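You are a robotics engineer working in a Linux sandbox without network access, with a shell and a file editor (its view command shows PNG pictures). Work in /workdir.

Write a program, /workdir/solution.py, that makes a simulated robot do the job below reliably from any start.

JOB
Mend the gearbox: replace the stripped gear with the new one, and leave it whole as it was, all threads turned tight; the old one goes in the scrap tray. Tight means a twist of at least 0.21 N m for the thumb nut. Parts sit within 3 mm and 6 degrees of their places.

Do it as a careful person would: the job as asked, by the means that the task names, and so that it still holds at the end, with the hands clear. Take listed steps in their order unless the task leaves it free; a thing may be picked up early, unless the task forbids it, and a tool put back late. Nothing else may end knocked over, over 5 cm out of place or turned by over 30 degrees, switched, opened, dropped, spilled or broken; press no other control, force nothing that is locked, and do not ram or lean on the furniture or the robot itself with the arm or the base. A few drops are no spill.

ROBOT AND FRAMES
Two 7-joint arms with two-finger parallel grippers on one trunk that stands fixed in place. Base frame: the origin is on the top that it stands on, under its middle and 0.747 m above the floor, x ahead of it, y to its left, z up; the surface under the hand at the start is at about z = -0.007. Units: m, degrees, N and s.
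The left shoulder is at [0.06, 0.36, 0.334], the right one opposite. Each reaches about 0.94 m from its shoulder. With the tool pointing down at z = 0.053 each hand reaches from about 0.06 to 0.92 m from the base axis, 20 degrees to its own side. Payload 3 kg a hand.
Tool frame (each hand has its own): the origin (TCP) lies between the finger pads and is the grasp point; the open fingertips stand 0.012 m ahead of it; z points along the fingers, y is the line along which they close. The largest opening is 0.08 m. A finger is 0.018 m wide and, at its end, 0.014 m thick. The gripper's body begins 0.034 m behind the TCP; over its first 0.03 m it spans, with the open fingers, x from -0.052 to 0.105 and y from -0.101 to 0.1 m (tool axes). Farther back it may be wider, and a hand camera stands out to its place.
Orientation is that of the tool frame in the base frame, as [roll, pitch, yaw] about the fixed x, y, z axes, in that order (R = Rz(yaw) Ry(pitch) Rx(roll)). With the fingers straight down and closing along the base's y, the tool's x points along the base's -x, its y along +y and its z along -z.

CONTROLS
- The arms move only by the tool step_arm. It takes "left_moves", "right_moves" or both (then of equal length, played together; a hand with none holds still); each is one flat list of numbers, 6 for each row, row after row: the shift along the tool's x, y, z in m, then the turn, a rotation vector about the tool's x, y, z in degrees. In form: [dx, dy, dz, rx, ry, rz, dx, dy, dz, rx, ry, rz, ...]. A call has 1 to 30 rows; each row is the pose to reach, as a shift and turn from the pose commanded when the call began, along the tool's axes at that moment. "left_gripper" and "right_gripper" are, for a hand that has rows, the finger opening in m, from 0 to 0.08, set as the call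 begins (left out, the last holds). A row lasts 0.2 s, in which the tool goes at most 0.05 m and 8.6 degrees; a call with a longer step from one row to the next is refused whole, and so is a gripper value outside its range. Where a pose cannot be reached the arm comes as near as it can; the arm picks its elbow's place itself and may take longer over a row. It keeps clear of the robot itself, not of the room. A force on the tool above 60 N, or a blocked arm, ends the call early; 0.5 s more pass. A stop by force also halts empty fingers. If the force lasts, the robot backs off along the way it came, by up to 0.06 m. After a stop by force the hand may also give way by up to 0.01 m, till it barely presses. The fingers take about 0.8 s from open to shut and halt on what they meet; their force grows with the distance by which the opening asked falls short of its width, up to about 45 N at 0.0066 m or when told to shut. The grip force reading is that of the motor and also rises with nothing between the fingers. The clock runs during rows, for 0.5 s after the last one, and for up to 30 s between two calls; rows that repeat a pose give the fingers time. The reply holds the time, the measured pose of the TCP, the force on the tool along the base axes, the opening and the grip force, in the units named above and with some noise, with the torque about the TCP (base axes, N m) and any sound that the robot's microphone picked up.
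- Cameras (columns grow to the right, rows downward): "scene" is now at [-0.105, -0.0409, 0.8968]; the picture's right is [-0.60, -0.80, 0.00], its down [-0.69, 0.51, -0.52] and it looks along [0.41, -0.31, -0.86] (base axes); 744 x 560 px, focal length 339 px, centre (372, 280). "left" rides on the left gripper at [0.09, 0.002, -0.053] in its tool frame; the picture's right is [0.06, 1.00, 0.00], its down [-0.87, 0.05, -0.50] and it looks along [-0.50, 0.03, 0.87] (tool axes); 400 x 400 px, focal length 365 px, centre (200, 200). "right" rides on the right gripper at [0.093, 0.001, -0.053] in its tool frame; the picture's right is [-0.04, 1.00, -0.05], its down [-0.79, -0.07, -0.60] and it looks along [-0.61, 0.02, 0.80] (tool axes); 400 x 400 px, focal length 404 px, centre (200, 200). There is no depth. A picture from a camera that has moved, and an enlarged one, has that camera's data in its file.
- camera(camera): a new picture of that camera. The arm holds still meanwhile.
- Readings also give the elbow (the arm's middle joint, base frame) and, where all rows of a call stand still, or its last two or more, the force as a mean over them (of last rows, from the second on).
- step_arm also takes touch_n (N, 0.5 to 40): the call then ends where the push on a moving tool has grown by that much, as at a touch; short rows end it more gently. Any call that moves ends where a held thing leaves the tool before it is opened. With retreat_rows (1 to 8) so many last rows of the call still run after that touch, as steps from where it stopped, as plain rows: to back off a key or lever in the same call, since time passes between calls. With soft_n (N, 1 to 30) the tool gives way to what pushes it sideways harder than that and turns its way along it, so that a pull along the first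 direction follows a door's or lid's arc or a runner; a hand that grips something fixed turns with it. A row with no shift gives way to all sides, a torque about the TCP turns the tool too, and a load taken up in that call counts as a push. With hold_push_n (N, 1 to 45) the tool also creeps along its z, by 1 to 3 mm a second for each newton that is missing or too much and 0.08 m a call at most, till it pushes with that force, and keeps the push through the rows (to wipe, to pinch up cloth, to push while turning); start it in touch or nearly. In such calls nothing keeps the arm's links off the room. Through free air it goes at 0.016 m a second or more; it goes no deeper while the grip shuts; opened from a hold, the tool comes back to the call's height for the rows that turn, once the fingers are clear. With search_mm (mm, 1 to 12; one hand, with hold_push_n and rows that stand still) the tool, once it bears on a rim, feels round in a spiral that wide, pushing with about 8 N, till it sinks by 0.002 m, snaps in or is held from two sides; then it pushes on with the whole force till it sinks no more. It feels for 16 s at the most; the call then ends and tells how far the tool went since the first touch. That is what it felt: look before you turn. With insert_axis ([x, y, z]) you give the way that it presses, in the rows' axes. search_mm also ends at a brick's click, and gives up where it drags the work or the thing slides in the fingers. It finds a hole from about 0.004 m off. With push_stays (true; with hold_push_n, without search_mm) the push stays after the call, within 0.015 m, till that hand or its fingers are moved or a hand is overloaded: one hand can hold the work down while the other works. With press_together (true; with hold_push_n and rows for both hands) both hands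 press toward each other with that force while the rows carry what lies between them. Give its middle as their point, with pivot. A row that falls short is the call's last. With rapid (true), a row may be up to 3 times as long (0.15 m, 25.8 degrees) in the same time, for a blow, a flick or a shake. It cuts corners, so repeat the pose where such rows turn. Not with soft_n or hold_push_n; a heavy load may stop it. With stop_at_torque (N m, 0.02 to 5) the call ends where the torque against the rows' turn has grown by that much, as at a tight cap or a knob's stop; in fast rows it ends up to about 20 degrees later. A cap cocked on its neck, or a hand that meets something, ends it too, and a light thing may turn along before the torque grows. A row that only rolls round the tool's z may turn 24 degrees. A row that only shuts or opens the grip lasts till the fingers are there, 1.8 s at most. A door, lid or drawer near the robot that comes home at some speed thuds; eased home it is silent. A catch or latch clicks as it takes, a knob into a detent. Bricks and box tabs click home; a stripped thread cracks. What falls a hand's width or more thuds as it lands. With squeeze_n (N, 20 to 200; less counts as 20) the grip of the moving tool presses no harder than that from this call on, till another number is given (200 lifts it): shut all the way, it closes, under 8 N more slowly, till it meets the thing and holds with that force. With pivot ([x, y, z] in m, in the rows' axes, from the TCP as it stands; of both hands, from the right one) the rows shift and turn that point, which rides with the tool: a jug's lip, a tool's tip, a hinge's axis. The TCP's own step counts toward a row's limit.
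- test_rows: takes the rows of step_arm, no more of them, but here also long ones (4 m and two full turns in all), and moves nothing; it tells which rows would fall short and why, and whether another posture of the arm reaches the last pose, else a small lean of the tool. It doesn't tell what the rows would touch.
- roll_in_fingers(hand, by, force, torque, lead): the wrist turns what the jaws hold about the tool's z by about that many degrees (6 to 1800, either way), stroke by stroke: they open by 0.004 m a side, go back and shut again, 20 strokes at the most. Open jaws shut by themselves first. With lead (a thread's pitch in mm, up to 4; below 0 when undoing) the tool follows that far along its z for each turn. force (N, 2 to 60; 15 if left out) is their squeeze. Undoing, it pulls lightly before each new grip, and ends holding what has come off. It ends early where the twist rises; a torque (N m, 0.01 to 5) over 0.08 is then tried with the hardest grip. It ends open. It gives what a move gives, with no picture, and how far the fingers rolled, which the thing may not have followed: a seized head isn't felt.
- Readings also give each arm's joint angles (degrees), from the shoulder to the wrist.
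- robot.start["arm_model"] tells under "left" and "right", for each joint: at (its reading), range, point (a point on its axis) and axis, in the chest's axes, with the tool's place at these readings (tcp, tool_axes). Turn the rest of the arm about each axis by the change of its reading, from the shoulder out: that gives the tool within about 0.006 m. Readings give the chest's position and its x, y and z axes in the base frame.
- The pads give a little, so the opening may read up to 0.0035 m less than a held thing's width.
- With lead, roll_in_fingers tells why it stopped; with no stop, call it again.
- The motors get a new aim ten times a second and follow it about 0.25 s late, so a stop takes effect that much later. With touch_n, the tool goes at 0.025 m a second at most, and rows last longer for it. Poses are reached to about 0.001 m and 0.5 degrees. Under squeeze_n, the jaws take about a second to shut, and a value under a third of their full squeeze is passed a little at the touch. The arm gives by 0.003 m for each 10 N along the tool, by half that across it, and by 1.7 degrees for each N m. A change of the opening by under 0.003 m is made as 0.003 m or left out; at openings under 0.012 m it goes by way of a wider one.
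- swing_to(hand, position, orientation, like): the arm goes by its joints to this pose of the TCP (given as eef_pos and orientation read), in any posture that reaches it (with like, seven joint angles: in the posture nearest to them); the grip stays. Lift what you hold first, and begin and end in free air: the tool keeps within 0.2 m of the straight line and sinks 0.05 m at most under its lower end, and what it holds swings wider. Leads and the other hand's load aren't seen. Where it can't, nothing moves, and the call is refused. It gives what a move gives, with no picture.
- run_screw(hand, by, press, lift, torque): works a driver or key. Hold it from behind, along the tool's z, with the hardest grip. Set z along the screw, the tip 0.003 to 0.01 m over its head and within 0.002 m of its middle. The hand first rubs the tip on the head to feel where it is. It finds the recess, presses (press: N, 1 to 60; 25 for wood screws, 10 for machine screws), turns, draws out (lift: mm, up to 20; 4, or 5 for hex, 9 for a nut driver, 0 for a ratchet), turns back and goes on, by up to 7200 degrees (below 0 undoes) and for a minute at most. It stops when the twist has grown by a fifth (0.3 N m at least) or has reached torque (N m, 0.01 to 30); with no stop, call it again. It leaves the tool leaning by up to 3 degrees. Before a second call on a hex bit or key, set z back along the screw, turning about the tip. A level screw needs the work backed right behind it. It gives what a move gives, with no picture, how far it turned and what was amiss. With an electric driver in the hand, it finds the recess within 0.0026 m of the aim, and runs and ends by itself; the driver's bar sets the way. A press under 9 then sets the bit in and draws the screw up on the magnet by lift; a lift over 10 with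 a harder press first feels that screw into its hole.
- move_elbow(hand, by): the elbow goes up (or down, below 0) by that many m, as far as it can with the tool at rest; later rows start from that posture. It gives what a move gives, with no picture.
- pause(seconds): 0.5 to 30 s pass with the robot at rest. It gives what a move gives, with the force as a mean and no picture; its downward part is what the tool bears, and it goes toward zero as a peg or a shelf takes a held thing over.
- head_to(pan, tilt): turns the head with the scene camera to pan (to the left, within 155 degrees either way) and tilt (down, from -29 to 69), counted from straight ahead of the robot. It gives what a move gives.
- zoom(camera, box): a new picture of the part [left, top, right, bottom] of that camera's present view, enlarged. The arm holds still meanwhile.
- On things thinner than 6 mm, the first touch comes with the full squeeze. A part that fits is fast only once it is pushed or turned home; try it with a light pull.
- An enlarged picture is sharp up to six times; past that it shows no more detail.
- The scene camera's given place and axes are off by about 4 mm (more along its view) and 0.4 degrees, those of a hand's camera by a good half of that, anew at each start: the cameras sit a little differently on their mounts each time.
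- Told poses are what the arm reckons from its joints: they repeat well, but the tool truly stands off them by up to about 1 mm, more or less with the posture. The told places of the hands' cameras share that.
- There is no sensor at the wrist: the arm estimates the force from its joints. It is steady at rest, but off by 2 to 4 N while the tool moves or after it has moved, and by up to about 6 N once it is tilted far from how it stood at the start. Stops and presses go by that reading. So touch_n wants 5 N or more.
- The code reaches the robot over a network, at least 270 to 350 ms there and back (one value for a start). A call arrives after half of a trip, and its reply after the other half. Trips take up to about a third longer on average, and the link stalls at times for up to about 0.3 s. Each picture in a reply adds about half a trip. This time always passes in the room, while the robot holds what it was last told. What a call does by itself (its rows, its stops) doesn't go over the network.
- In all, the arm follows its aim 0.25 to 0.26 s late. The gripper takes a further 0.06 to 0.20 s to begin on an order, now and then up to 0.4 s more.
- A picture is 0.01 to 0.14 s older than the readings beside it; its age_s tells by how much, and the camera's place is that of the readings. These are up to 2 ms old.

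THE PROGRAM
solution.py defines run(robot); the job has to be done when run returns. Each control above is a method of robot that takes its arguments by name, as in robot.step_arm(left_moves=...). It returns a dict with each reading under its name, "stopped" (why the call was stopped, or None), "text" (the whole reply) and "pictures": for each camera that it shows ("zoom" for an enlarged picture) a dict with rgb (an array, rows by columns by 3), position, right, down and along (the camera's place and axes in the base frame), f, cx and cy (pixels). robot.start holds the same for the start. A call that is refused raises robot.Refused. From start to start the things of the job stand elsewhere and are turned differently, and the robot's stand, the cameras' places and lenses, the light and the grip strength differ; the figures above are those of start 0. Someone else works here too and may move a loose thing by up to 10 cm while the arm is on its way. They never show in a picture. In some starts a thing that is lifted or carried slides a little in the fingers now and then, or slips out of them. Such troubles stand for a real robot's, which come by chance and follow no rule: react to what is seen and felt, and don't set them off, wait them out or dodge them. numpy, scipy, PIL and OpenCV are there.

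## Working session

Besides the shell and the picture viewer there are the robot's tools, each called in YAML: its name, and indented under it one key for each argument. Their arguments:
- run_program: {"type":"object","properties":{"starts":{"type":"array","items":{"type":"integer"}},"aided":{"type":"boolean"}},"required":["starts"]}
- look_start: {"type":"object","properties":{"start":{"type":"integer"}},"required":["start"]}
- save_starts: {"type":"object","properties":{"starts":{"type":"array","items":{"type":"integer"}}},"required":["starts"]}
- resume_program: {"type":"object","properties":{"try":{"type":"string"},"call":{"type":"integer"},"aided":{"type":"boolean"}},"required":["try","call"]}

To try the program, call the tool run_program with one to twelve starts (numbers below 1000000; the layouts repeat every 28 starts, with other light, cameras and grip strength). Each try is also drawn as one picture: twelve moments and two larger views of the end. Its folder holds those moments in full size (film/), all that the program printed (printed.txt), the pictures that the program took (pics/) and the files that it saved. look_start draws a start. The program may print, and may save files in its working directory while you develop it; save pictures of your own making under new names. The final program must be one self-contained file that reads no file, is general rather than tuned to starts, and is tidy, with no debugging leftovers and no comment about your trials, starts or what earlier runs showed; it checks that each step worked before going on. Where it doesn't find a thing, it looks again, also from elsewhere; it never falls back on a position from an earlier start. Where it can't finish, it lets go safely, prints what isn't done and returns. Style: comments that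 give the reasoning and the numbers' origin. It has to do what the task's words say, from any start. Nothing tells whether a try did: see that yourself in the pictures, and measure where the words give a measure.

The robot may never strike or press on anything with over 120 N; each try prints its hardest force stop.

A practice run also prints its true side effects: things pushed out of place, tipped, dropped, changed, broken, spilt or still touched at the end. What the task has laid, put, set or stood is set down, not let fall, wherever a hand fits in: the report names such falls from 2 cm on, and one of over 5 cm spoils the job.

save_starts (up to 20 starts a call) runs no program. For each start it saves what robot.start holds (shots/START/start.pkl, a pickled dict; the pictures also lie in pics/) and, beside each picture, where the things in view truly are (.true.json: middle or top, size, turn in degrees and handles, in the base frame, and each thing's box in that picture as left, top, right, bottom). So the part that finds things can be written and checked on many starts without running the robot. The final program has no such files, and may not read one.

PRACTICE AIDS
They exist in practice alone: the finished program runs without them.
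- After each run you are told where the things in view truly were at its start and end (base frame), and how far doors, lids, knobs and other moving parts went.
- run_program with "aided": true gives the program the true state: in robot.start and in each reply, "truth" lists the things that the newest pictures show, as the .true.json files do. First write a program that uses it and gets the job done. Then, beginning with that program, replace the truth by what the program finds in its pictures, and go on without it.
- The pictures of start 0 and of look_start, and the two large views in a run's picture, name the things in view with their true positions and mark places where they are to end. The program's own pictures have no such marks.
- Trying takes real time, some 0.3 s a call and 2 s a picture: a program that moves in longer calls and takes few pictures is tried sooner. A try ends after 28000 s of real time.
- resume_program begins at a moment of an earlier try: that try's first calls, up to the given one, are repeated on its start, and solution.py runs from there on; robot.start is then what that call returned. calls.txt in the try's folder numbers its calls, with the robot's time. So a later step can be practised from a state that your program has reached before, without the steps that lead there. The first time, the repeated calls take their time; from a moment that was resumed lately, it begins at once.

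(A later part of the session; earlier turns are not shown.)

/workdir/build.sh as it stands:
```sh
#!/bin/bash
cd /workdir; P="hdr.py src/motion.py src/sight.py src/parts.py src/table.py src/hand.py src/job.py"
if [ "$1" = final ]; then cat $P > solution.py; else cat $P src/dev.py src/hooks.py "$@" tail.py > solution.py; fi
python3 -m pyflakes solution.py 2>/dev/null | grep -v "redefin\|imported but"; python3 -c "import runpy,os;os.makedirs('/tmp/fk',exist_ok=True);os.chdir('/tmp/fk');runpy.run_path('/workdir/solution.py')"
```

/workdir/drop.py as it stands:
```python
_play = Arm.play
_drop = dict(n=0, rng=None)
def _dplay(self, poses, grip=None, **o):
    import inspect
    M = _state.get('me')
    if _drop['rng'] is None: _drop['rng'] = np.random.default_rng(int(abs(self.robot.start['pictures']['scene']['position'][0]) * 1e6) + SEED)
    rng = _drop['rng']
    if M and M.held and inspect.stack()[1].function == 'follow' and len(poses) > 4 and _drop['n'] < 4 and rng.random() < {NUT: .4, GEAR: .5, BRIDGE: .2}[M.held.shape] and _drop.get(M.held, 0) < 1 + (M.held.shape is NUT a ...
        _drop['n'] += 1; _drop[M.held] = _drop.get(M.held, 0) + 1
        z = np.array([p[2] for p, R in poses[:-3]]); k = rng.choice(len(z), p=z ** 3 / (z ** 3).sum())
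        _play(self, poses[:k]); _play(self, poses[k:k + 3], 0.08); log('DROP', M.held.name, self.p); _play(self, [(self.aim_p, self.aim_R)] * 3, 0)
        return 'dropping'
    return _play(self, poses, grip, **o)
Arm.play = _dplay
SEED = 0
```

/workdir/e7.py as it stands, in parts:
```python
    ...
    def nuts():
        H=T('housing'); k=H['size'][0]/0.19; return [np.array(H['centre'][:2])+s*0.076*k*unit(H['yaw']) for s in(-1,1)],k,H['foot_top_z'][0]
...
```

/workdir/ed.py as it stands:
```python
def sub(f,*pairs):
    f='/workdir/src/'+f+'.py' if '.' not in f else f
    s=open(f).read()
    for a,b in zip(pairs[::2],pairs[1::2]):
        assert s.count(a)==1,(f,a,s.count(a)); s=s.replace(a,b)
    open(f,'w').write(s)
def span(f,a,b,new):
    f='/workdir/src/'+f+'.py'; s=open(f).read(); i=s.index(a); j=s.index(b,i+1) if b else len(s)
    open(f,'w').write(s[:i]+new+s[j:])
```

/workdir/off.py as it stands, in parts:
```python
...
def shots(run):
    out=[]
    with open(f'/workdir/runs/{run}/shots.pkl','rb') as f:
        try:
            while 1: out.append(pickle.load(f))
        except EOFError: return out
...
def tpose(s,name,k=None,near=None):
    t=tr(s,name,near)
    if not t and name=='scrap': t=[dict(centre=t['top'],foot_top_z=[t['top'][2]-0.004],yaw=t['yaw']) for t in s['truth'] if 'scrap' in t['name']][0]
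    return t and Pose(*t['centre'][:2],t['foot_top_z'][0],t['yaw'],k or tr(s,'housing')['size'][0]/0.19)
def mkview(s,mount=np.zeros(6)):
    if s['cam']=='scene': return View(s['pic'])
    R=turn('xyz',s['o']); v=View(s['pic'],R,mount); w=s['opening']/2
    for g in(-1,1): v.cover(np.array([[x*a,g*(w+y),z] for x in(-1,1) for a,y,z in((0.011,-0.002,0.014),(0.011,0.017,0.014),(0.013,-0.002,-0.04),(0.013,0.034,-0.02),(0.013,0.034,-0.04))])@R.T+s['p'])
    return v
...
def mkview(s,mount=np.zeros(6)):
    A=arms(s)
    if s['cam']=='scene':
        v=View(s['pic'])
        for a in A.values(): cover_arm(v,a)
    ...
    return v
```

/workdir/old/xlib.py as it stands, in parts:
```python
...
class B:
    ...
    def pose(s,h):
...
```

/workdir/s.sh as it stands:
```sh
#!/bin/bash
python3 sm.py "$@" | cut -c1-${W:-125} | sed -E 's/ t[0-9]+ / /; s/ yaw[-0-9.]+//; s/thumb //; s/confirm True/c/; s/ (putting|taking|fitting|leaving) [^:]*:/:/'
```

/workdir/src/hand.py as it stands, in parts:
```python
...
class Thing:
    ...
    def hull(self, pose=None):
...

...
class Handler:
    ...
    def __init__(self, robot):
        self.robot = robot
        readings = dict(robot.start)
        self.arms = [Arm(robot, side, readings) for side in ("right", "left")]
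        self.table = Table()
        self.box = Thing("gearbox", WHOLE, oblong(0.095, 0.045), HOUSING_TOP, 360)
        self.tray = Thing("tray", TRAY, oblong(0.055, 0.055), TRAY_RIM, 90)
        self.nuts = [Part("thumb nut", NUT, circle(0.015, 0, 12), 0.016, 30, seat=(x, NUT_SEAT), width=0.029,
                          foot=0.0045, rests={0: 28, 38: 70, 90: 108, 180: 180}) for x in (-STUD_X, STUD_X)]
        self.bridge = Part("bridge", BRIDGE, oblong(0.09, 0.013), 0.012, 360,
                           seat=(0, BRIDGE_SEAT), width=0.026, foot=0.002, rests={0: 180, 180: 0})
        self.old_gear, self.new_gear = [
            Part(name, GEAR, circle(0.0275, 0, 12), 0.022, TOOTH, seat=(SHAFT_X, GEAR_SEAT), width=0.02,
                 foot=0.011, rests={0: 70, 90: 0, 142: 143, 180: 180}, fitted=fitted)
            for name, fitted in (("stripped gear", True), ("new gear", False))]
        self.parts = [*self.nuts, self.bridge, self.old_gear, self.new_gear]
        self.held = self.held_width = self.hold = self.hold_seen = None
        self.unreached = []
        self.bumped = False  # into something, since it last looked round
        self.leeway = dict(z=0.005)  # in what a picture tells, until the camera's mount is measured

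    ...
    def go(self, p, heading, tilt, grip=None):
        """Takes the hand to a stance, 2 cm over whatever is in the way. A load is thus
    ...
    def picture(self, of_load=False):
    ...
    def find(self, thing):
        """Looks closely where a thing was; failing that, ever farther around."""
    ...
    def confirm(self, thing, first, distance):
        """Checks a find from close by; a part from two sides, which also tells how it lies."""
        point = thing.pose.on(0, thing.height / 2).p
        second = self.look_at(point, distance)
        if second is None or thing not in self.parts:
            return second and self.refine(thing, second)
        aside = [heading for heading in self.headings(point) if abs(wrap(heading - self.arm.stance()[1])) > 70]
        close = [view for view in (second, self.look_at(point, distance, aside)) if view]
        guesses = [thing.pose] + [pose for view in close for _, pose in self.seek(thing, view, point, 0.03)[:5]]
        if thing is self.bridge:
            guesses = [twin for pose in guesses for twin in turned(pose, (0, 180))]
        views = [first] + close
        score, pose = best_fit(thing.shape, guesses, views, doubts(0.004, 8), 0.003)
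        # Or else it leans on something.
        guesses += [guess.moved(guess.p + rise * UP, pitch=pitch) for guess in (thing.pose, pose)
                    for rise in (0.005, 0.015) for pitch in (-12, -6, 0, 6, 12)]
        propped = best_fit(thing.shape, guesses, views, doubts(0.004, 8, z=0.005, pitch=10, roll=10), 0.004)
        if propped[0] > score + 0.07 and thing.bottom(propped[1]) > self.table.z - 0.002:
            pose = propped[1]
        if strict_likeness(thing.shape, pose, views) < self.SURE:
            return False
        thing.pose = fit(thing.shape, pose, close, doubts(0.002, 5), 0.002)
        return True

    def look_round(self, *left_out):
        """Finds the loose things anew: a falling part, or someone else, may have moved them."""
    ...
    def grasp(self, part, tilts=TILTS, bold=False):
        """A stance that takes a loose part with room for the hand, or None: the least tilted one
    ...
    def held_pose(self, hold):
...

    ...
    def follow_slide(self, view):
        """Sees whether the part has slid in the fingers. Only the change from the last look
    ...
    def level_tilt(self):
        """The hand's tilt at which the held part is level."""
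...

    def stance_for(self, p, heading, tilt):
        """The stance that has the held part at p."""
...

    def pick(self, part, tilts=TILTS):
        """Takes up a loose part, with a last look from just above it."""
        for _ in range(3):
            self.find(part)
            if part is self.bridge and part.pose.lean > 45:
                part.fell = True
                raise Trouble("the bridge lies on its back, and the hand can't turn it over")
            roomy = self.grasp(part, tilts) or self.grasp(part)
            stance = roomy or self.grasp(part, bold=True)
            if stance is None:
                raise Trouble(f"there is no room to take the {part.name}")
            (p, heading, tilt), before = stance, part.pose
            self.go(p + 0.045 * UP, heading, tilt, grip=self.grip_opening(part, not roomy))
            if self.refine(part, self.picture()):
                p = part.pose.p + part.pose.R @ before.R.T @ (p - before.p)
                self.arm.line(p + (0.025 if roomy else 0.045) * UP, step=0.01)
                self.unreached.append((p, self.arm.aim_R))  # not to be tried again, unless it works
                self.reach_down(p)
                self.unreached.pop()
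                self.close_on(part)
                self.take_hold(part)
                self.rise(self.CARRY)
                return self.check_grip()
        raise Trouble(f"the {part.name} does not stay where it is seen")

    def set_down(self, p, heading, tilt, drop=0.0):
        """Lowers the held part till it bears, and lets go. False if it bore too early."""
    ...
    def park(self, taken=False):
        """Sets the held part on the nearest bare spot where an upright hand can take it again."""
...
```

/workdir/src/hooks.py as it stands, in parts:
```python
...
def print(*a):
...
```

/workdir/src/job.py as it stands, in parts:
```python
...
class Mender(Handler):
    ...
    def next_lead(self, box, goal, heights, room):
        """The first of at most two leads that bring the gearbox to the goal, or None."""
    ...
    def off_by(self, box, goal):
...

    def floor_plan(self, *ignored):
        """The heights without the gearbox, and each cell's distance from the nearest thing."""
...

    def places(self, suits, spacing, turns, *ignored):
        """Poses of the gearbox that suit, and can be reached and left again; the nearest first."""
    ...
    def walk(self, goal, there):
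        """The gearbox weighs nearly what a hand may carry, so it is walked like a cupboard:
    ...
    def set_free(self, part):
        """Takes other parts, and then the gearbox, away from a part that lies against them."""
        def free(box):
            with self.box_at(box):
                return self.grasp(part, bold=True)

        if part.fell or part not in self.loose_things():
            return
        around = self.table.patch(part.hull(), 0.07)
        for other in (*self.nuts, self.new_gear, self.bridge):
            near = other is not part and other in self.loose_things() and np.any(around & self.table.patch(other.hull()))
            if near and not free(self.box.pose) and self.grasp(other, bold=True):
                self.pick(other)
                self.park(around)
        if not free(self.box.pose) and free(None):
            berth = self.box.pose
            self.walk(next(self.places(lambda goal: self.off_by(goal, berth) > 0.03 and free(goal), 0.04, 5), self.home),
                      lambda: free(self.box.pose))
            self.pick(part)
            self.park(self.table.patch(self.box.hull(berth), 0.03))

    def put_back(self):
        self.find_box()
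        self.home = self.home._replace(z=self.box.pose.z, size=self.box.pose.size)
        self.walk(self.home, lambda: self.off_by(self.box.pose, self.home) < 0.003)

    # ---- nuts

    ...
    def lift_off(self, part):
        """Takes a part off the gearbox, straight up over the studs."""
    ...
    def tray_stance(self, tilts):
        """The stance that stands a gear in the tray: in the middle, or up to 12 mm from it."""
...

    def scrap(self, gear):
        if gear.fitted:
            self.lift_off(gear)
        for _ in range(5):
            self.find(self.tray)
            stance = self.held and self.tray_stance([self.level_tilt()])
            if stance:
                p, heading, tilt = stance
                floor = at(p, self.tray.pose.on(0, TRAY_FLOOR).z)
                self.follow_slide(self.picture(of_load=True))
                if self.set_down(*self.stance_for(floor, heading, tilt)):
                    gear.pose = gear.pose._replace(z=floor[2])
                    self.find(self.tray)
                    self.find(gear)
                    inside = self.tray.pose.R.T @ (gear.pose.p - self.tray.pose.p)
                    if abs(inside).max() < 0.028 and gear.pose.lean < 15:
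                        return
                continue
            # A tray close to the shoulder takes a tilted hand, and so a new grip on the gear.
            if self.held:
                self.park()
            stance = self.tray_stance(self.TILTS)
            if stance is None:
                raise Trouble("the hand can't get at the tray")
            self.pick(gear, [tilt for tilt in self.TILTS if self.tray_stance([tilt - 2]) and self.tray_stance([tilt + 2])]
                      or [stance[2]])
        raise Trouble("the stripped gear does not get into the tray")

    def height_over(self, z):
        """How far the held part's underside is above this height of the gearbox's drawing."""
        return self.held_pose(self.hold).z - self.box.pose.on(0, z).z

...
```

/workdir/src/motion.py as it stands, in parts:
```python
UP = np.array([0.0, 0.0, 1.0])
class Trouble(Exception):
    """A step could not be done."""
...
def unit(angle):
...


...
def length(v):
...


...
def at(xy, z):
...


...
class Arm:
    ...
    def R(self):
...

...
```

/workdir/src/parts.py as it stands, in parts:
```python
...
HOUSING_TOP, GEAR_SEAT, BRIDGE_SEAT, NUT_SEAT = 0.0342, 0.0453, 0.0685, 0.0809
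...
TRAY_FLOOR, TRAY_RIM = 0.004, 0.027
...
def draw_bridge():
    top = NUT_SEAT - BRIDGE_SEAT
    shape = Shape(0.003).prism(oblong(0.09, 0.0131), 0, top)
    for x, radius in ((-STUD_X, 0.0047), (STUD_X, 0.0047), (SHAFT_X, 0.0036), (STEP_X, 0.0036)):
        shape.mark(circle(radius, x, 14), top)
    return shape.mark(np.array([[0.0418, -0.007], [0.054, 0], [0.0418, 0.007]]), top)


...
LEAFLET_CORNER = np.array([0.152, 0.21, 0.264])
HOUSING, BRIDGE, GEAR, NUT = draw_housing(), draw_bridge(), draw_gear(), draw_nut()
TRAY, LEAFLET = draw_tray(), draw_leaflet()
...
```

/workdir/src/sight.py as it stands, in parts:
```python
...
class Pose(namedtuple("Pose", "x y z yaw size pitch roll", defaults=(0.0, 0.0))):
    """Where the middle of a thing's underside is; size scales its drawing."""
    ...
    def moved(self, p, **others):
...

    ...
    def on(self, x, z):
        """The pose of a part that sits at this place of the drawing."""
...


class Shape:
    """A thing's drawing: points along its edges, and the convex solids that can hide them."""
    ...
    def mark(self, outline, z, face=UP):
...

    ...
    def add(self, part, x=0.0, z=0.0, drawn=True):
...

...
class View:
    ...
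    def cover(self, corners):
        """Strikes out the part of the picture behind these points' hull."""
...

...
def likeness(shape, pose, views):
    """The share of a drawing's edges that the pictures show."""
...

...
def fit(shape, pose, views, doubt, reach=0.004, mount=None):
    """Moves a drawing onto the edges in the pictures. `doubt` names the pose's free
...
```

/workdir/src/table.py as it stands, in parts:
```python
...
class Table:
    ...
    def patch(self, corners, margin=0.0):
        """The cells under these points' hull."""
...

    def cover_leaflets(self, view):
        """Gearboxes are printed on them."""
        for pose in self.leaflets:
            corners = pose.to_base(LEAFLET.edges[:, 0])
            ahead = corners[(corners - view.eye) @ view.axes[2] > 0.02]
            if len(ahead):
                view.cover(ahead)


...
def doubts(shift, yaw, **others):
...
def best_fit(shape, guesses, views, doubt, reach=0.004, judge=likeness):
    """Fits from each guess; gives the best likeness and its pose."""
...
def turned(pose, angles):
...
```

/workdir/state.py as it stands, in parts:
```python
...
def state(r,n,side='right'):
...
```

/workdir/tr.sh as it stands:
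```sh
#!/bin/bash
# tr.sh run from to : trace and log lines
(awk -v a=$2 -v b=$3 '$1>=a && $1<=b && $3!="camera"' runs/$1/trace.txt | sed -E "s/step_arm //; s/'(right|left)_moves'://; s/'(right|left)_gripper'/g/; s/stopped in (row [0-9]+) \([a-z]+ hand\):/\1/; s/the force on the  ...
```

```bash
cd /workdir && for s in 63 73 74 46; do ./s.sh 035_start$s 22 | cut -c1-110 | uniq -f1; done; for s in 94 96 35; do grep -A60 "DROP stripped" runs/035_start$s/log.txt | grep "DROP\|confirm True\|sits\|set_down\|Trouble" | head -6 | cut -c1-120; done
```

```text
== 035_start63 f0 w0 p6 S 2 (4)S 3 ...S 6 (12)S 33 39 35 |9| (22)S 21 27 31 31 54 |30| N 41 N 29 44 |16| 
   158 DROP nut [0.4106,-0.2274,0.1267]
   189 c 0.53 nut err[0.1 -0.5 -0.4] lean180/180 z0
   189: there is no room to take the nut
   230 REFUSED swing_to it found no way there; nothing moved
   251 c 0.56 nut err[0.4 0.2 -0.0] lean90/90 z-1
   283 c 0.76 nut err[0.5 -0.1 0.0] lean0/0 z0
   382 DROP nut [0.3663,-0.1912,0.0734]
   414 c 0.75 nut err[0.3 -0.3 0.2] lean0/0 z0
   456 DROP stripped gear [0.3517,-0.6203,0.1349]
   496 c 0.56 stripped gear err[-0.4 -0.4 0.3] lean0/0 z4
   541 DROP new gear [0.3944,-0.2251,0.0568]
   583 c 0.73 new gear err[0.4 -0.0 0.2] lean0/0 z0
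   1023: the gearbox is not back in its place
   1131 Not done: leaving the gearbox in its place, with its nuts tight
== 035_start73 f0 w0 p0 
   181 DROP nut [0.2032,-0.0001,0.1143]
   267: the nut is nowhere to be seen
   353 REFUSED swing_to it found no way there; nothing moved
   361: the nut is nowhere to be seen
   365 REFUSED swing_to it found no way there; nothing moved
   466: the nut is nowhere to be seen
   630 Not done: taking the first nut off; taking the second nut off; taking the bridge off; putting the strip
== 035_start74 f0 w0 p2 
   75 REFUSED swing_to it found no way there; nothing moved
   229 DROP nut [0.3273,0.0779,0.1296]
   320 DROP nut [0.2773,-0.0733,0.1175]
   365 c 0.41 nut err[-0.3 -0.4 0.1] lean180/180 z-0
   365: there is no room to take the nut
   395 DROP new gear [0.3849,-0.2747,0.0523]
   443 c 0.7 new gear err[0.2 0.1 -0.4] lean0/0 z0
   464: there is no room to take the nut
   471 REFUSED swing_to it found no way there; nothing moved
   488: there is no room to take the nut
   496 REFUSED swing_to it found no way there; nothing moved
   513: there is no room to take the nut
   534 Not done: taking the second nut off; taking the bridge off; putting the stripped gear in the tray; fitt
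== 035_start46 f0 w0 p2 
   208 DROP bridge [0.3162,-0.0687,0.0714]
   242 c 0.7 bridge err[-0.4 -0.4 0.6] lean180/0 z0
   242: the bridge lies on its back, and the hand can't turn it over
   275 c 0.68 bridge err[-0.6 -0.4 0.6] lean180/0 z-0
   275: the bridge lies on its back, and the hand can't turn it over
   335 c 0.64 bridge err[-0.3 -0.2 1.0] lean180/0 z0
   335: the bridge lies on its back, and the hand can't turn it over
   369 c 0.69 bridge err[-0.4 -0.2 1.0] lean180/0 z0
   369: the bridge lies on its back, and the hand can't turn it over
   402 c 0.68 bridge err[-0.3 -0.2 1.0] lean180/0 z0
   402: the bridge lies on its back, and the hand can't turn it over
   419 Not done: taking the bridge off; putting the stripped gear in the tray; fitting the new gear; fitting t
293 t650 DROP stripped gear [0.3104,-0.2974,0.1136]
294 t652 PRINT Trouble in putting the stripped gear in the tray: the stripped gear slipped out of the fingers
306 t670 height_on_seat sits None 0.14 stripped gear T(stripped gear [0.279,-0.301,0.011] y-35.0 t180)
343 t791 confirm True 0.65 stripped gear err[-0.3 -0.0 -1.3] yaw-0.2 lean180/180 z4
359 t825 set_down True [0.4,-0.365,0.0337] -14 0
369 t856 confirm True 0.64 stripped gear err[-0.4 -0.0 0.0] yaw-0.4 lean180/180 z-0
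330 t765 DROP stripped gear [0.2907,-0.522,0.1271]
331 t767 PRINT Trouble in putting the stripped gear in the tray: the stripped gear slipped out of the fingers
343 t786 height_on_seat sits None 0.14 stripped gear T(stripped gear [0.278,-0.504,0.01] y-175.0 t0)
373 t867 confirm True 0.67 stripped gear err[0.6 -0.3 -0.2] yaw0.1 lean0/0 z4
390 t904 set_down True [0.2611,-0.5148,0.0253] 20.1
407 t933 DROP new gear [0.3903,-0.187,0.1441]
441 t1009 DROP stripped gear [0.3578,-0.6263,0.1464]
442 t1011 PRINT Trouble in putting the stripped gear in the tray: the stripped gear slipped out of the fingers
453 t1028 height_on_seat sits None 0.14 stripped gear T(stripped gear [0.358,-0.626,0.011] y178.0 t0)
484 t1105 confirm True 0.6 stripped gear err[-0.5 -0.1 -0.3] yaw-0.3 lean0/0 z4
495 t1139 confirm True 0.62 stripped gear err[-0.2 0.4 -0.3] yaw-0.1 lean0/0 z4
510 t1170 set_down True [0.3625,-0.6308,0.0236] 0
```

```bash
cd /workdir && ls runs/035_start63; grep "work_place\|walk\|Trouble\|measure_box" runs/035_start63/log.txt | cut -c1-150; cat off.py | cut -c1-200 | head -30
```

```text
calls.txt
film
film.png
log.txt
pics
printed.txt
shots.pkl
solution.py
trace.txt
21 t50 work_place right 0 [0.135,0,0,60]
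53 t109 measure_box gearbox err[0.5 -0.3 0.1] yaw-0.2 lean0/0 0.9965 [0.189,0.09,0.094] [0.0026,0.0009,-0.0009,0.2322,0.0511,-0.092] [0,0]
59 t134 work_place right 0 [0.135,0,0,60]
80 t180 walk 0.0042
107 t226 measure_box gearbox err[0.6 -0.1 0.0] yaw0.0 lean0/0 0.9963 [0.189,0.09,0.094] [0.0023,0.0008,-0.0011,0.1873,0.0841,-0.0763] [0,0]
159 t347 PRINT Trouble in taking the first nut off: the thumb nut slipped out of the fingers
189 t413 PRINT Trouble in taking the first nut off: there is no room to take the thumb nut
224 t490 walk 0.0019
287 t658 work_place right 0 [0.03,0.075,0,0]
299 t688 walk 0.019
326 t734 measure_box gearbox err[-0.0 -0.1 0.2] yaw0.2 lean0/0 0.997 [0.189,0.09,0.094] [0.0026,0.0009,-0.001,0.2467,0.0042,-0.1254] [0,0]
383 t867 PRINT Trouble in taking the second nut off: the thumb nut slipped out of the fingers
457 t1038 PRINT Trouble in putting the stripped gear in the tray: the stripped gear slipped out of the fingers
542 t1208 PRINT Trouble in fitting the new gear: the new gear slipped out of the fingers
998 t2026 walk 0.169
1023 t2063 PRINT Trouble in leaving the gearbox in its place, with its nuts tight: the gearbox is not back in its place
1037 t2090 walk 0.1687
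1037 t2090 PRINT Trouble in leaving the gearbox in its place, with its nuts tight: the gearbox is not back in its place
1051 t2116 walk 0.169
1051 t2116 PRINT Trouble in leaving the gearbox in its place, with its nuts tight: the gearbox is not back in its place
1082 t2170 measure_box gearbox err[-0.4 0.4 -0.3] yaw-0.7 lean0/0 0.9952 [0.189,0.09,0.094] [0.0022,0.0006,-0.0004,0.1318,0.0608,-0.0212] [0,0]
1097 t2212 walk 0.1686
1097 t2212 PRINT Trouble in leaving the gearbox in its place, with its nuts tight: the gearbox is not back in its place
1111 t2238 walk 0.1685
1111 t2238 PRINT Trouble in leaving the gearbox in its place, with its nuts tight: the gearbox is not back in its place
1125 t2265 walk 0.1683
1125 t2265 PRINT Trouble in leaving the gearbox in its place, with its nuts tight: the gearbox is not back in its place
1129 t2270 walk 0.1684
# offline helpers
import pickle,glob,sys,time
for f in ['hdr.py','src/motion.py','src/sight.py','src/parts.py','src/table.py','src/hand.py','src/job.py']:
    try: exec(compile(open('/workdir/'+f).read(),f,'exec'))
    except FileNotFoundError: pass
from mont import mont
np.set_printoptions(precision=4,suppress=True,linewidth=200)
def shots(run):
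    out=[]
    with open(f'/workdir/runs/{run}/shots.pkl','rb') as f:
        try:
            while 1: out.append(pickle.load(f))
        except EOFError: return out
def tr(s,name,near=None):
    c=[t for t in s['truth'] if name in t['name'] and 'centre' in t and 'size' in t]
    if not c: return None
    return c[0] if near is None else min(c,key=lambda t:length(np.array(t['centre'][:2])-near[:2]))
def tpose(s,name,k=None,near=None):
    t=tr(s,name,near)
    if not t and name=='scrap': t=[dict(centre=t['top'],foot_top_z=[t['top'][2]-0.004],yaw=t['yaw']) for t in s['truth'] if 'scrap' in t['name']][0]
    return t and Pose(*t['centre'][:2],t['foot_top_z'][0],t['yaw'],k or tr(s,'housing')['size'][0]/0.19)
def mkview(s,mount=np.zeros(6)):
    if s['cam']=='scene': return View(s['pic'])
    R=turn('xyz',s['o']); v=View(s['pic'],R,mount); w=s['opening']/2
    for g in(-1,1): v.cover(np.array([[x*a,g*(w+y),z] for x in(-1,1) for a,y,z in((0.011,-0.002,0.014),(0.011,0.017,0.014),(0.013,-0.002,-0.04),(0.013,0.034,-0.02),(0.013,0.034,-0.04))])@R.T+s['p'])
    return v
def draw(view,items,size=400,crop=None,gain=True):
    im=view.rgb; o=np.zeros(2); h=max(im.shape[:2])
    if crop is not None:
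        px=outline(*items[0],view)[1]; px=px[sample(view.open,px)>.5] if (sample(view.open,px)>.5).any() else px; h=np.ptp(px,axis=0).max()*crop; o=(px.max(0)+px.min(0))/2-h/2
```

```bash
cd /workdir && sed -n 76,293p src/sight.py | grep -n "^def \|^class \|    def " ; sed -n '/^def likeness/,/^def search/p' src/sight.py
```

```text
1:    def mark(self, outline, z, face=UP):
7:    def prism(self, outline, low, high, drawn=True):
18:    def add(self, part, x=0.0, z=0.0, drawn=True):
26:    def hides(self, pose, points, eye):
37:    def in_sight(self, pose, eye):
46:class View:
50:    def __init__(self, picture, tool=np.eye(3), mount=np.zeros(6)):
64:    def remount(self, mount):
68:    def pixels(self, points):
72:    def zoom(self, point):
76:    def cover(self, corners):
80:    def shows(self, points):
83:    def grain(self, blur):
93:def sample(image, pixels):
100:def outline(shape, pose, view):
108:def nearest_edges(view, pixels, normals, reach):
122:def match(shape, pose, view, reach):
130:def hits(shape, pose, view):
136:def likeness(shape, pose, views):
142:def by_direction(normals):
148:def strict_likeness(shape, pose, views):
159:def fit(shape, pose, views, doubt, reach=0.004, mount=None):
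166:    def adopt(x):
174:    def shifts(x, matches):
193:def search(shape, poses, spots, step, view, count=3, strict=False):
def likeness(shape, pose, views):
    """The share of a drawing's edges that the pictures show."""
    found = np.concatenate([hits(shape, pose, view)[0] for view in views])
    return found.sum() / max(len(found), 0.4 * len(shape.in_sight(pose, views[-1].eye)[0]), 1)


def by_direction(normals):
    """Weights for means over the edge points that run one way, for each of eight ways."""
    weights = (normals @ unit(np.arange(0, 180, 22.5)).T) ** 4
    return weights / (weights.sum(axis=0) + 2)


def strict_likeness(shape, pose, views):
    """For a part that may lie anywhere and anyhow, when a few parallel lines would pass for
    it: most views have to show its edges whichever way they run. On the part itself the
    worst way scores a fifth less than the whole."""
    scores = []
    for view in views:
        found, normals = hits(shape, pose, view)
        scores.append(min(1.2 * np.min(found @ by_direction(normals)), likeness(shape, pose, [view])))
    return np.median(scores)


def fit(shape, pose, views, doubt, reach=0.004, mount=None):
    """Moves a drawing onto the edges in the pictures. `doubt` names the pose's free
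    numbers and how far off each may be. A camera's `mount` is fitted along, in place."""
    spread = np.r_[list(doubt.values()), [] if mount is None else [0.004] * 3 + [0.25] * 3]
    prior = np.r_[[getattr(pose, name) for name in doubt], np.zeros(len(spread) - len(doubt))]
    x = np.r_[np.zeros(len(doubt)), [] if mount is None else mount] / spread

    def adopt(x):
        values = prior + x * spread
        if mount is not None:
            mount[:] = values[len(doubt):]
            for view in views:
                view.remount(mount)
        return pose._replace(**dict(zip(doubt, values)))

    def shifts(x, matches):
        now = adopt(x)
        return np.concatenate([np.sum((view.pixels(now.to_base(points)) - pixels) * normals, axis=1)
                               for view, (points, pixels, normals, *_) in zip(views, matches)])

    for reach in np.r_[np.geomspace(reach, 0.001, 6), 0.001]:
        matches = [match(shape, adopt(x), view, reach) for view in views]
        offsets, clear = [np.concatenate([m[i] for m in matches]) for i in (3, 4)]
        scatter = np.concatenate([np.full(len(m[0]), m[5] / 2.5) for m in matches])
        J = np.transpose([shifts(x + 0.01 * e, matches) / 0.01 for e in np.eye(len(x))])
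        step = np.zeros(len(x))
        for _ in range(4):
            # Points along one edge err together, so ten of them count as one.
            weights = 0.1 * clear / (1 + ((offsets - J @ step) / scatter) ** 2) ** 1.5
            step = np.linalg.solve(J.T * weights @ J + np.eye(len(x)), J.T @ (weights * offsets) - x)
        x += step
    return adopt(x)


def search(shape, poses, spots, step, view, count=3, strict=False):
```

```bash
cd /workdir && python3 - <<'E'
from ed import *
sub('job','''        self.walk(self.home, lambda: self.off_by(self.box.pose, self.home) < 0.003)
''','''        if not way_is_open():
            self.walk(next(self.places(bool, 0.03, 9), self.home), way_is_open)
        self.walk(self.home, lambda: self.off_by(self.box.pose, self.home) < 0.003)
''','''    def put_back(self):
''','''    def put_back(self):
        def way_is_open():
            box = self.box.pose
            return self.off_by(box, self.home) < 0.02 or self.next_lead(box, self.home, *self.floor_plan())

''')
E
cat > t20.py <<'E'
from state import *
M,S=state('035_start63',960)
M.home=tpose(S[6],'housing'); M.new_gear.fitted=True; M.old_gear.fitted=False; M.old_gear.pose=tpose(S[-1],'stripped')
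print(M.box.pose[:4],M.home[:4]); t=time.time()
print(bool(M.next_lead(M.box.pose,M.home,*M.floor_plan())),time.time()-t)
print(next(M.places(bool,0.03,9),None),time.time()-t)
E
python3 t20.py 2>&1 | cut -c1-250
cat > t21.py <<'E'
from off import *
ARROW=Shape(0.001).mark(np.array([[0.0418, -0.007], [0.054, 0], [0.0418, 0.007]]), NUT_SEAT-BRIDGE_SEAT)
ims=[]
for r,n in (('035_start46',242),('032_start76',259),('031_start67',246),('031_start60',254),('031_start73',449),('032_start60',256)):
    S=[s for s in shots(r) if s['n']<=n][-2:]
    V=[mkview(s) for s in S]; p=tpose(S[-1],'bridge')
    sc,p=best_fit(BRIDGE,[p],V,doubts(.004,3,z=.003),.004)
    out=[]
    for v in V:
        q=fit(BRIDGE,p,[v],doubts(.004,3,z=.003),.003)
        out.append([round(likeness(sh,pp,[v]),2) for sh in (BRIDGE,ARROW) for pp in turned(q,(0,180))])
    print(r,round(sc,2),np.array(out).tolist()); ims.append(np.uint8(V[0].rgb))
cv2.imwrite('v/a.png',np.hstack([cv2.resize(i,(300,300)) for i in ims[:4]])[...,::-1])
E
python3 t21.py
```

```text
(0.301, -0.045, -0.003, -102.0) (0.265, -0.357, -0.003, -155.0)
False 0.020013809204101562
Pose(x=np.float64(0.301), y=np.float64(-0.045), z=-0.003, yaw=np.float64(-82.0), size=0.9947368421052631, pitch=0.0, roll=0.0) 0.16408276557922363
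035_start46 0.61 [[0.68, 0.57, 0.68, 0.06], [0.74, 0.62, 0.72, 0.09]]
032_start76 0.14 [[0.12, 0.11, 0.0, 0.08], [0.17, 0.15, 0.0, 0.03]]
031_start67 0.56 [[0.68, 0.54, 0.85, 0.04], [0.67, 0.55, 0.83, 0.03]]
031_start60 0.62 [[0.74, 0.6, 0.87, 0.05], [0.88, 0.73, 0.89, 0.05]]
031_start73 0.66 [[0.83, 0.7, 0.84, 0.06], [0.83, 0.66, 0.81, 0.04]]
032_start60 0.5 [[0.75, 0.62, 0.85, 0.02], [0.51, 0.37, 0.88, 0.05]]
```

View /workdir/v/a.png

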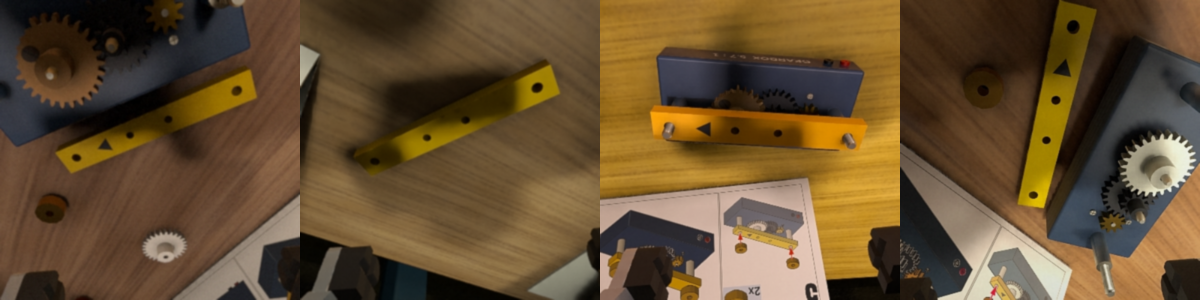

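```bash
cd /workdir && python3 - <<'E'
from ed import *
sub('parts','''    return shape.mark(np.array([[0.0418, -0.007], [0.054, 0], [0.0418, 0.007]]), top)
''','''    return shape.add(ARROW)
''','''HOUSING, BRIDGE, GEAR, NUT =''','''ARROW = Shape(0.003).mark(np.array([[0.0418, -0.007], [0.054, 0], [0.0418, 0.007]]), NUT_SEAT - BRIDGE_SEAT)
HOUSING, BRIDGE, GEAR, NUT =''')
sub('hand','rests={0: 180, 180: 0})','rests={0: 180})',
'''            if part is self.bridge and part.pose.lean > 45:
                part.fell = True
                raise Trouble("the bridge lies on its back, and the hand can't turn it over")
''','',
'''        thing.pose = fit(thing.shape, pose, close, doubts(0.002, 5), 0.002)
        return True
''','''        thing.pose = fit(thing.shape, pose, close, doubts(0.002, 5), 0.002)
        # A bridge that shows no arrow lies on its back, and the hand can't turn so long a thing over.
        return thing is not self.bridge or likeness(ARROW, thing.pose, close) > self.SURE
''')
E
sed -n '/    def add/,/    def hides/p' src/sight.py
cat > t22.py <<'E'
from state import *
M,S=state('035_start74',464)
n=M.nuts[1]; n.fitted=False; k=M.box.pose.size
n.pose=Pose(0.473,-0.155,M.table.z+0.0156*k,0,k,0,180)
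for l in M.table.leaflets: print(np.array(l[:5]), (n.pose.xy-l.xy)@unit(l.yaw))
print(M.grasp(n,bold=True))
for d in (0.004,0.008,0.012,0.016,0.02):
    L=M.table.leaflets; M.table.leaflets=[l.moved(l.xy+d*unit(l.yaw)) for l in L]; print(d,M.grasp(n,bold=True)); M.table.leaflets=L
E
python3 t22.py; python3 where.py 035_start74:464:0.473,-0.155,0.005
```

```text
    def add(self, part, x=0.0, z=0.0, drawn=True):
        shift = np.array([x, 0, z])
        if drawn:
            self.edges = np.concatenate([self.edges, part.edges + np.outer([1, 0, 0, 0], shift)])
            self.crease = np.r_[self.crease, part.crease]
        self.solids += [(normals, offsets + normals @ shift) for normals, offsets in part.solids]
        return self

    def hides(self, pose, points, eye):
[ 0.4795 -0.141  -0.005  -6.9691  0.9827] -0.0047185105164854095
[ 0.489   0.6015 -0.005   0.811   0.9815] -0.02670487133711111
None
0.004 None
0.008 None
0.012 None
0.016 (array([ 0.473, -0.155,  0.015]), np.float64(356.3927252035488), 40)
0.02 (array([ 0.473 , -0.155 ,  0.0144]), np.float64(176.39272520354885), -20)
035_start74:464:0.473,-0.155,0.005 6 [513, 488, 481, 506, 497, 472]
   [('thumb nut', [0.473, -0.155, 0.005], 180)]
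   [('thumb nut', [0.473, -0.155, 0.005], 180)]
```

View /workdir/v/a.png

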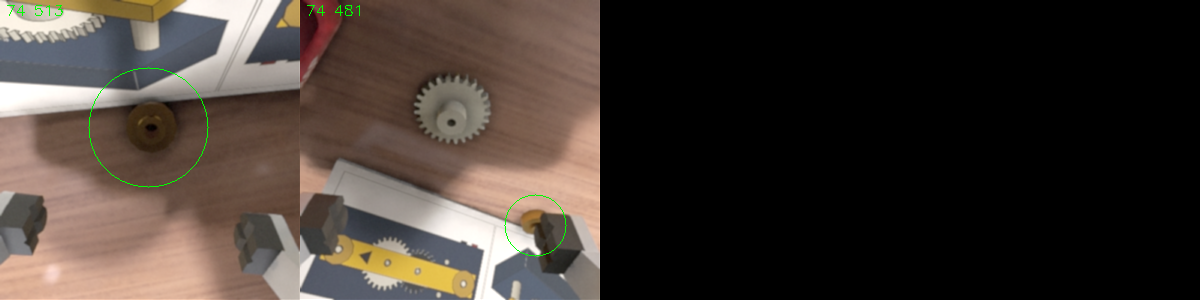

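```bash
cd /workdir && python3 - <<'E'
from ed import *
sub('table','''    def cover_leaflets(self, view):''','''    def move_leaflets_off(self, corners):
        """A part that lies against a leaflet shows where that begins, doubt and all."""
        for i, pose in enumerate(self.leaflets):
            x, y, _ = ((corners - pose.p) @ pose.R).T
            if abs(y).min() < LEAFLET_CORNER[1] and -0.012 < x.max() < 0.018:
                self.leaflets[i] = pose.on(x.max() + 0.012, 0)

    def cover_leaflets(self, view):''')
sub('job','''        around = self.table.patch(part.hull(), 0.07)
''','''        self.table.move_leaflets_off(part.hull())
        around = self.table.patch(part.hull(), 0.07)
''')
E
grep -h "refine.*tray" runs/035*/log.txt | awk '{print $5}' | sort -n | head -5 | tr '\n' ' '; grep -l "stripped gear slipped" runs/0[12]*/log.txt runs/030*/log.txt; ./tr.sh 035_start95 275 300 30 | cut -c1-130; grep -n "refine False.*tray" runs/0[23]*/log.txt | cut -c1-110 | head
```

```text
0.58 0.58 0.58 0.6 0.62 runs/018_start7/log.txt
runs/030_start85/log.txt
275 t624 follow_slide  see_hold [-0,0,-0.6] new gear err[-0.5 -0.1 1.0] yaw0.2 lean0/0
276 625.9 {(3,[.0001,.0001,.0185,.15,0,-.0113]),g:.08} [.4158,-.3389,.1148] [179.7,0,-131.4] [1.4,-2.5,1.6] [.25,.03,.21] .0799 .0
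276 t626 DROP new gear [0.4158,-0.3389,0.1148]
277 628.1 {(3,[0,0,0,0,0,0]),g:.0} [.4158,-.3389,.1145] [179.7,0,-131.4] [1.3,-2.5,1.3] [.26,.02,.24] .0 48.5 [2.6,-3.8,.9,164,.8,
277 t628 PRINT Trouble in fitting the new gear: the new gear slipped out of the fingers
278 629.5 {(1,[0,0,0,0,0,0]),g:.03} [.4158,-.3389,.1145] [179.7,0,-131.4] [1.7,-2.4,1.4] [.25,.07,.24] .03 .1 [2.6,-3.8,.9,164,.8,
279 630.9 {(3,[0,.0002,-.04,0,0,0])} [.416,-.339,.1543] [179.8,.1,-131.4] [-.1,-1.2,-.3] [.17,-.27,-.03] .03 .0 [2.6,-12.1,.8,163.
280 633.4 {(8,[.0053,.0239,-.0507,.257,-.0442,42.1304]),g:.08} [.3944,-.3271,.205] [-179.9,.1,-173.6] [3.1,-3.5,.6] [.5,.22,.06] .
281 t633 refine True 0.42 gearbox err[-0.6 0.6 0.3] yaw0.3 lean0/0
282 635.2 {(2,[.0002,0,-.0001,-.05,.05,-.056]),g:.08} [.3944,-.327,.2049] [-179.9,.1,-173.5] [2.7,-3.5,.4] [.48,.16,.05] .0799 .1 
283 t635 refine True 0.42 gearbox err[-0.6 0.6 0.3] yaw0.3 lean0/0
284 638.2 {(8,[-.0387,-.019,.0576,-.0486,.0514,3.1193]),g:.08} [.4345,-.3422,.1472] [-179.9,0,-176.3] [0,-1.5,-.5] [.11,.04,.08] .
286 641.9 {(12,[-.0124,-.0583,.0324,-21.0113,36.2244,57.5931]),g:.08} [.4509,-.3994,.1159] [179.9,-39.9,123.1] [1.9,-.9,-.3] [.1,.
287 t642 height_on_seat sits 0.0013 0.75 new gear T(new gear [0.416,-0.339,0.052] y-180.0 t0)
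288 646.4 {(15,[-.0591,-.2578,-.125,2.8363,-39.8808,-7.6892]),g:.08} [.3041,-.6452,.1731] [-180,.1,131.3] [.5,-2.4,.5] [.27,-.02,.
289 647.8 swing_to {'hand':'right','position':[.304,-.645,.173],'like':[-48.588,-12.499,-.892,160.296,-.377,32.13,-.431],'orientat
290 t648 refine True 0.75 tray err[-0.6 3.2 0.3] yaw0.2 lean0/0
291 654.6 {(27,[.3308,.4026,.0742,-.0367,.0407,-84.1047]),g:.08} [.3884,-.1314,.0989] [-179.8,0,-144.6] [.1,-.8,1.4] [.26,-.14,.11
292 656.1 swing_to {'hand':'right','position':[.388,-.131,.099],'like':[11.337,5.261,22.133,155.999,-6.595,19.195,4.324],'orientat
293 657.7 swing_to {'hand':'right','position':[.388,-.131,.099],'like':[34.001,4.783,.737,156.071,-.723,19.046,.13],'orientation':
294 t658 refine True 0.81 thumb nut err[-0.2 0.5 0.3] yaw0.2 lean0/0
295 663.2 {(21,[.1843,-.335,.0007,-.0916,.0497,56.9441]),g:.08} [.4314,-.5109,.0991] [179.8,-.1,158.5] [.1,-3.2,.8] [.35,.06,.06] 
296 664.5 swing_to {'hand':'right','position':[.432,-.511,.099],'like':[-.822,5.282,-20.154,155.918,6.078,19.364,-5.013],'orientat
297 666.1 swing_to {'hand':'right','position':[.432,-.511,.099],'like':[-23.489,4.871,1.25,155.985,.228,19.231,-.835],'orientation
298 t666 refine True 0.52 thumb nut err[-0.0 -0.2 0.3] yaw-0.7 lean0/0
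299 671.1 {(18,[.0698,.343,-.0708,.1147,-.007,-46.2098]),g:.08} [.4924,-.1656,.1704] [-179.8,-.2,-155] [-.2,-2.6,1.5] [.4,-.14,.03
300 672.8 swing_to {'hand':'right','position':[.493,-.166,.17],'like':[23.479,3.026,.757,142.005,-.379,35.08,-.467],'orientation':
runs/025_start34/log.txt:179:733 t1533 refine False 0.13 tray err[35.1 31.0 0.4] yaw18.6 lean0/0
```

```bash
cd /workdir && python3 - <<'E'
from ed import *
span('job','    def scrap(self, gear):','    def height_over','''    def into_tray(self, gear, p, heading, tilt):
        """Stands the held gear in the tray, if a last look shows that still there; tells whether it did."""
        tray = self.tray
        self.go(p + 0.04 * UP, heading, tilt)
        view = self.picture(of_load=True)
        self.follow_slide(view)
        view.cover(gear.hull(self.held_pose(self.hold)))
        floor = at(p, tray.pose.on(0, TRAY_FLOOR).z)
        score, seen = best_fit(tray.shape, [tray.pose], [view], doubts(0.004, 5))
        if score < self.SURE or length(seen.xy - tray.pose.xy) > 0.006:
            before = tray.pose
            self.find(tray)
            if length(tray.pose.xy - before.xy) > 0.006:
                return False
        placed = self.set_down(*self.stance_for(floor, heading, tilt))
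        self.find(tray)
        if not placed:
            return False
        gear.pose = gear.pose._replace(z=floor[2])
        self.find(gear)
        return abs(tray.pose.R.T @ (gear.pose.p - tray.pose.p)).max() < 0.028 and gear.pose.lean < 15

    def scrap(self, gear):
        self.find(self.tray)
        if gear.fitted:
            self.lift_off(gear)
        for _ in range(6):
            if stance := self.held and self.tray_stance([self.level_tilt()]):
                if self.into_tray(gear, *stance):
                    return
                continue
            # A tray close to the shoulder takes a tilted hand, and so a new grip on the gear.
            if self.held:
                self.park()
            stance = self.tray_stance(self.TILTS)
            if stance is None:
                raise Trouble("the hand can't get at the tray")
            self.pick(gear, [tilt for tilt in self.TILTS if self.tray_stance([tilt - 2]) and self.tray_stance([tilt + 2])]
                      or [stance[2]])
        raise Trouble("the stripped gear does not get into the tray")

''')
E
sed -i 's/^SEED = .*/SEED = 0/' drop.py; ./build.sh drop.py
```

```text
(no output)
```

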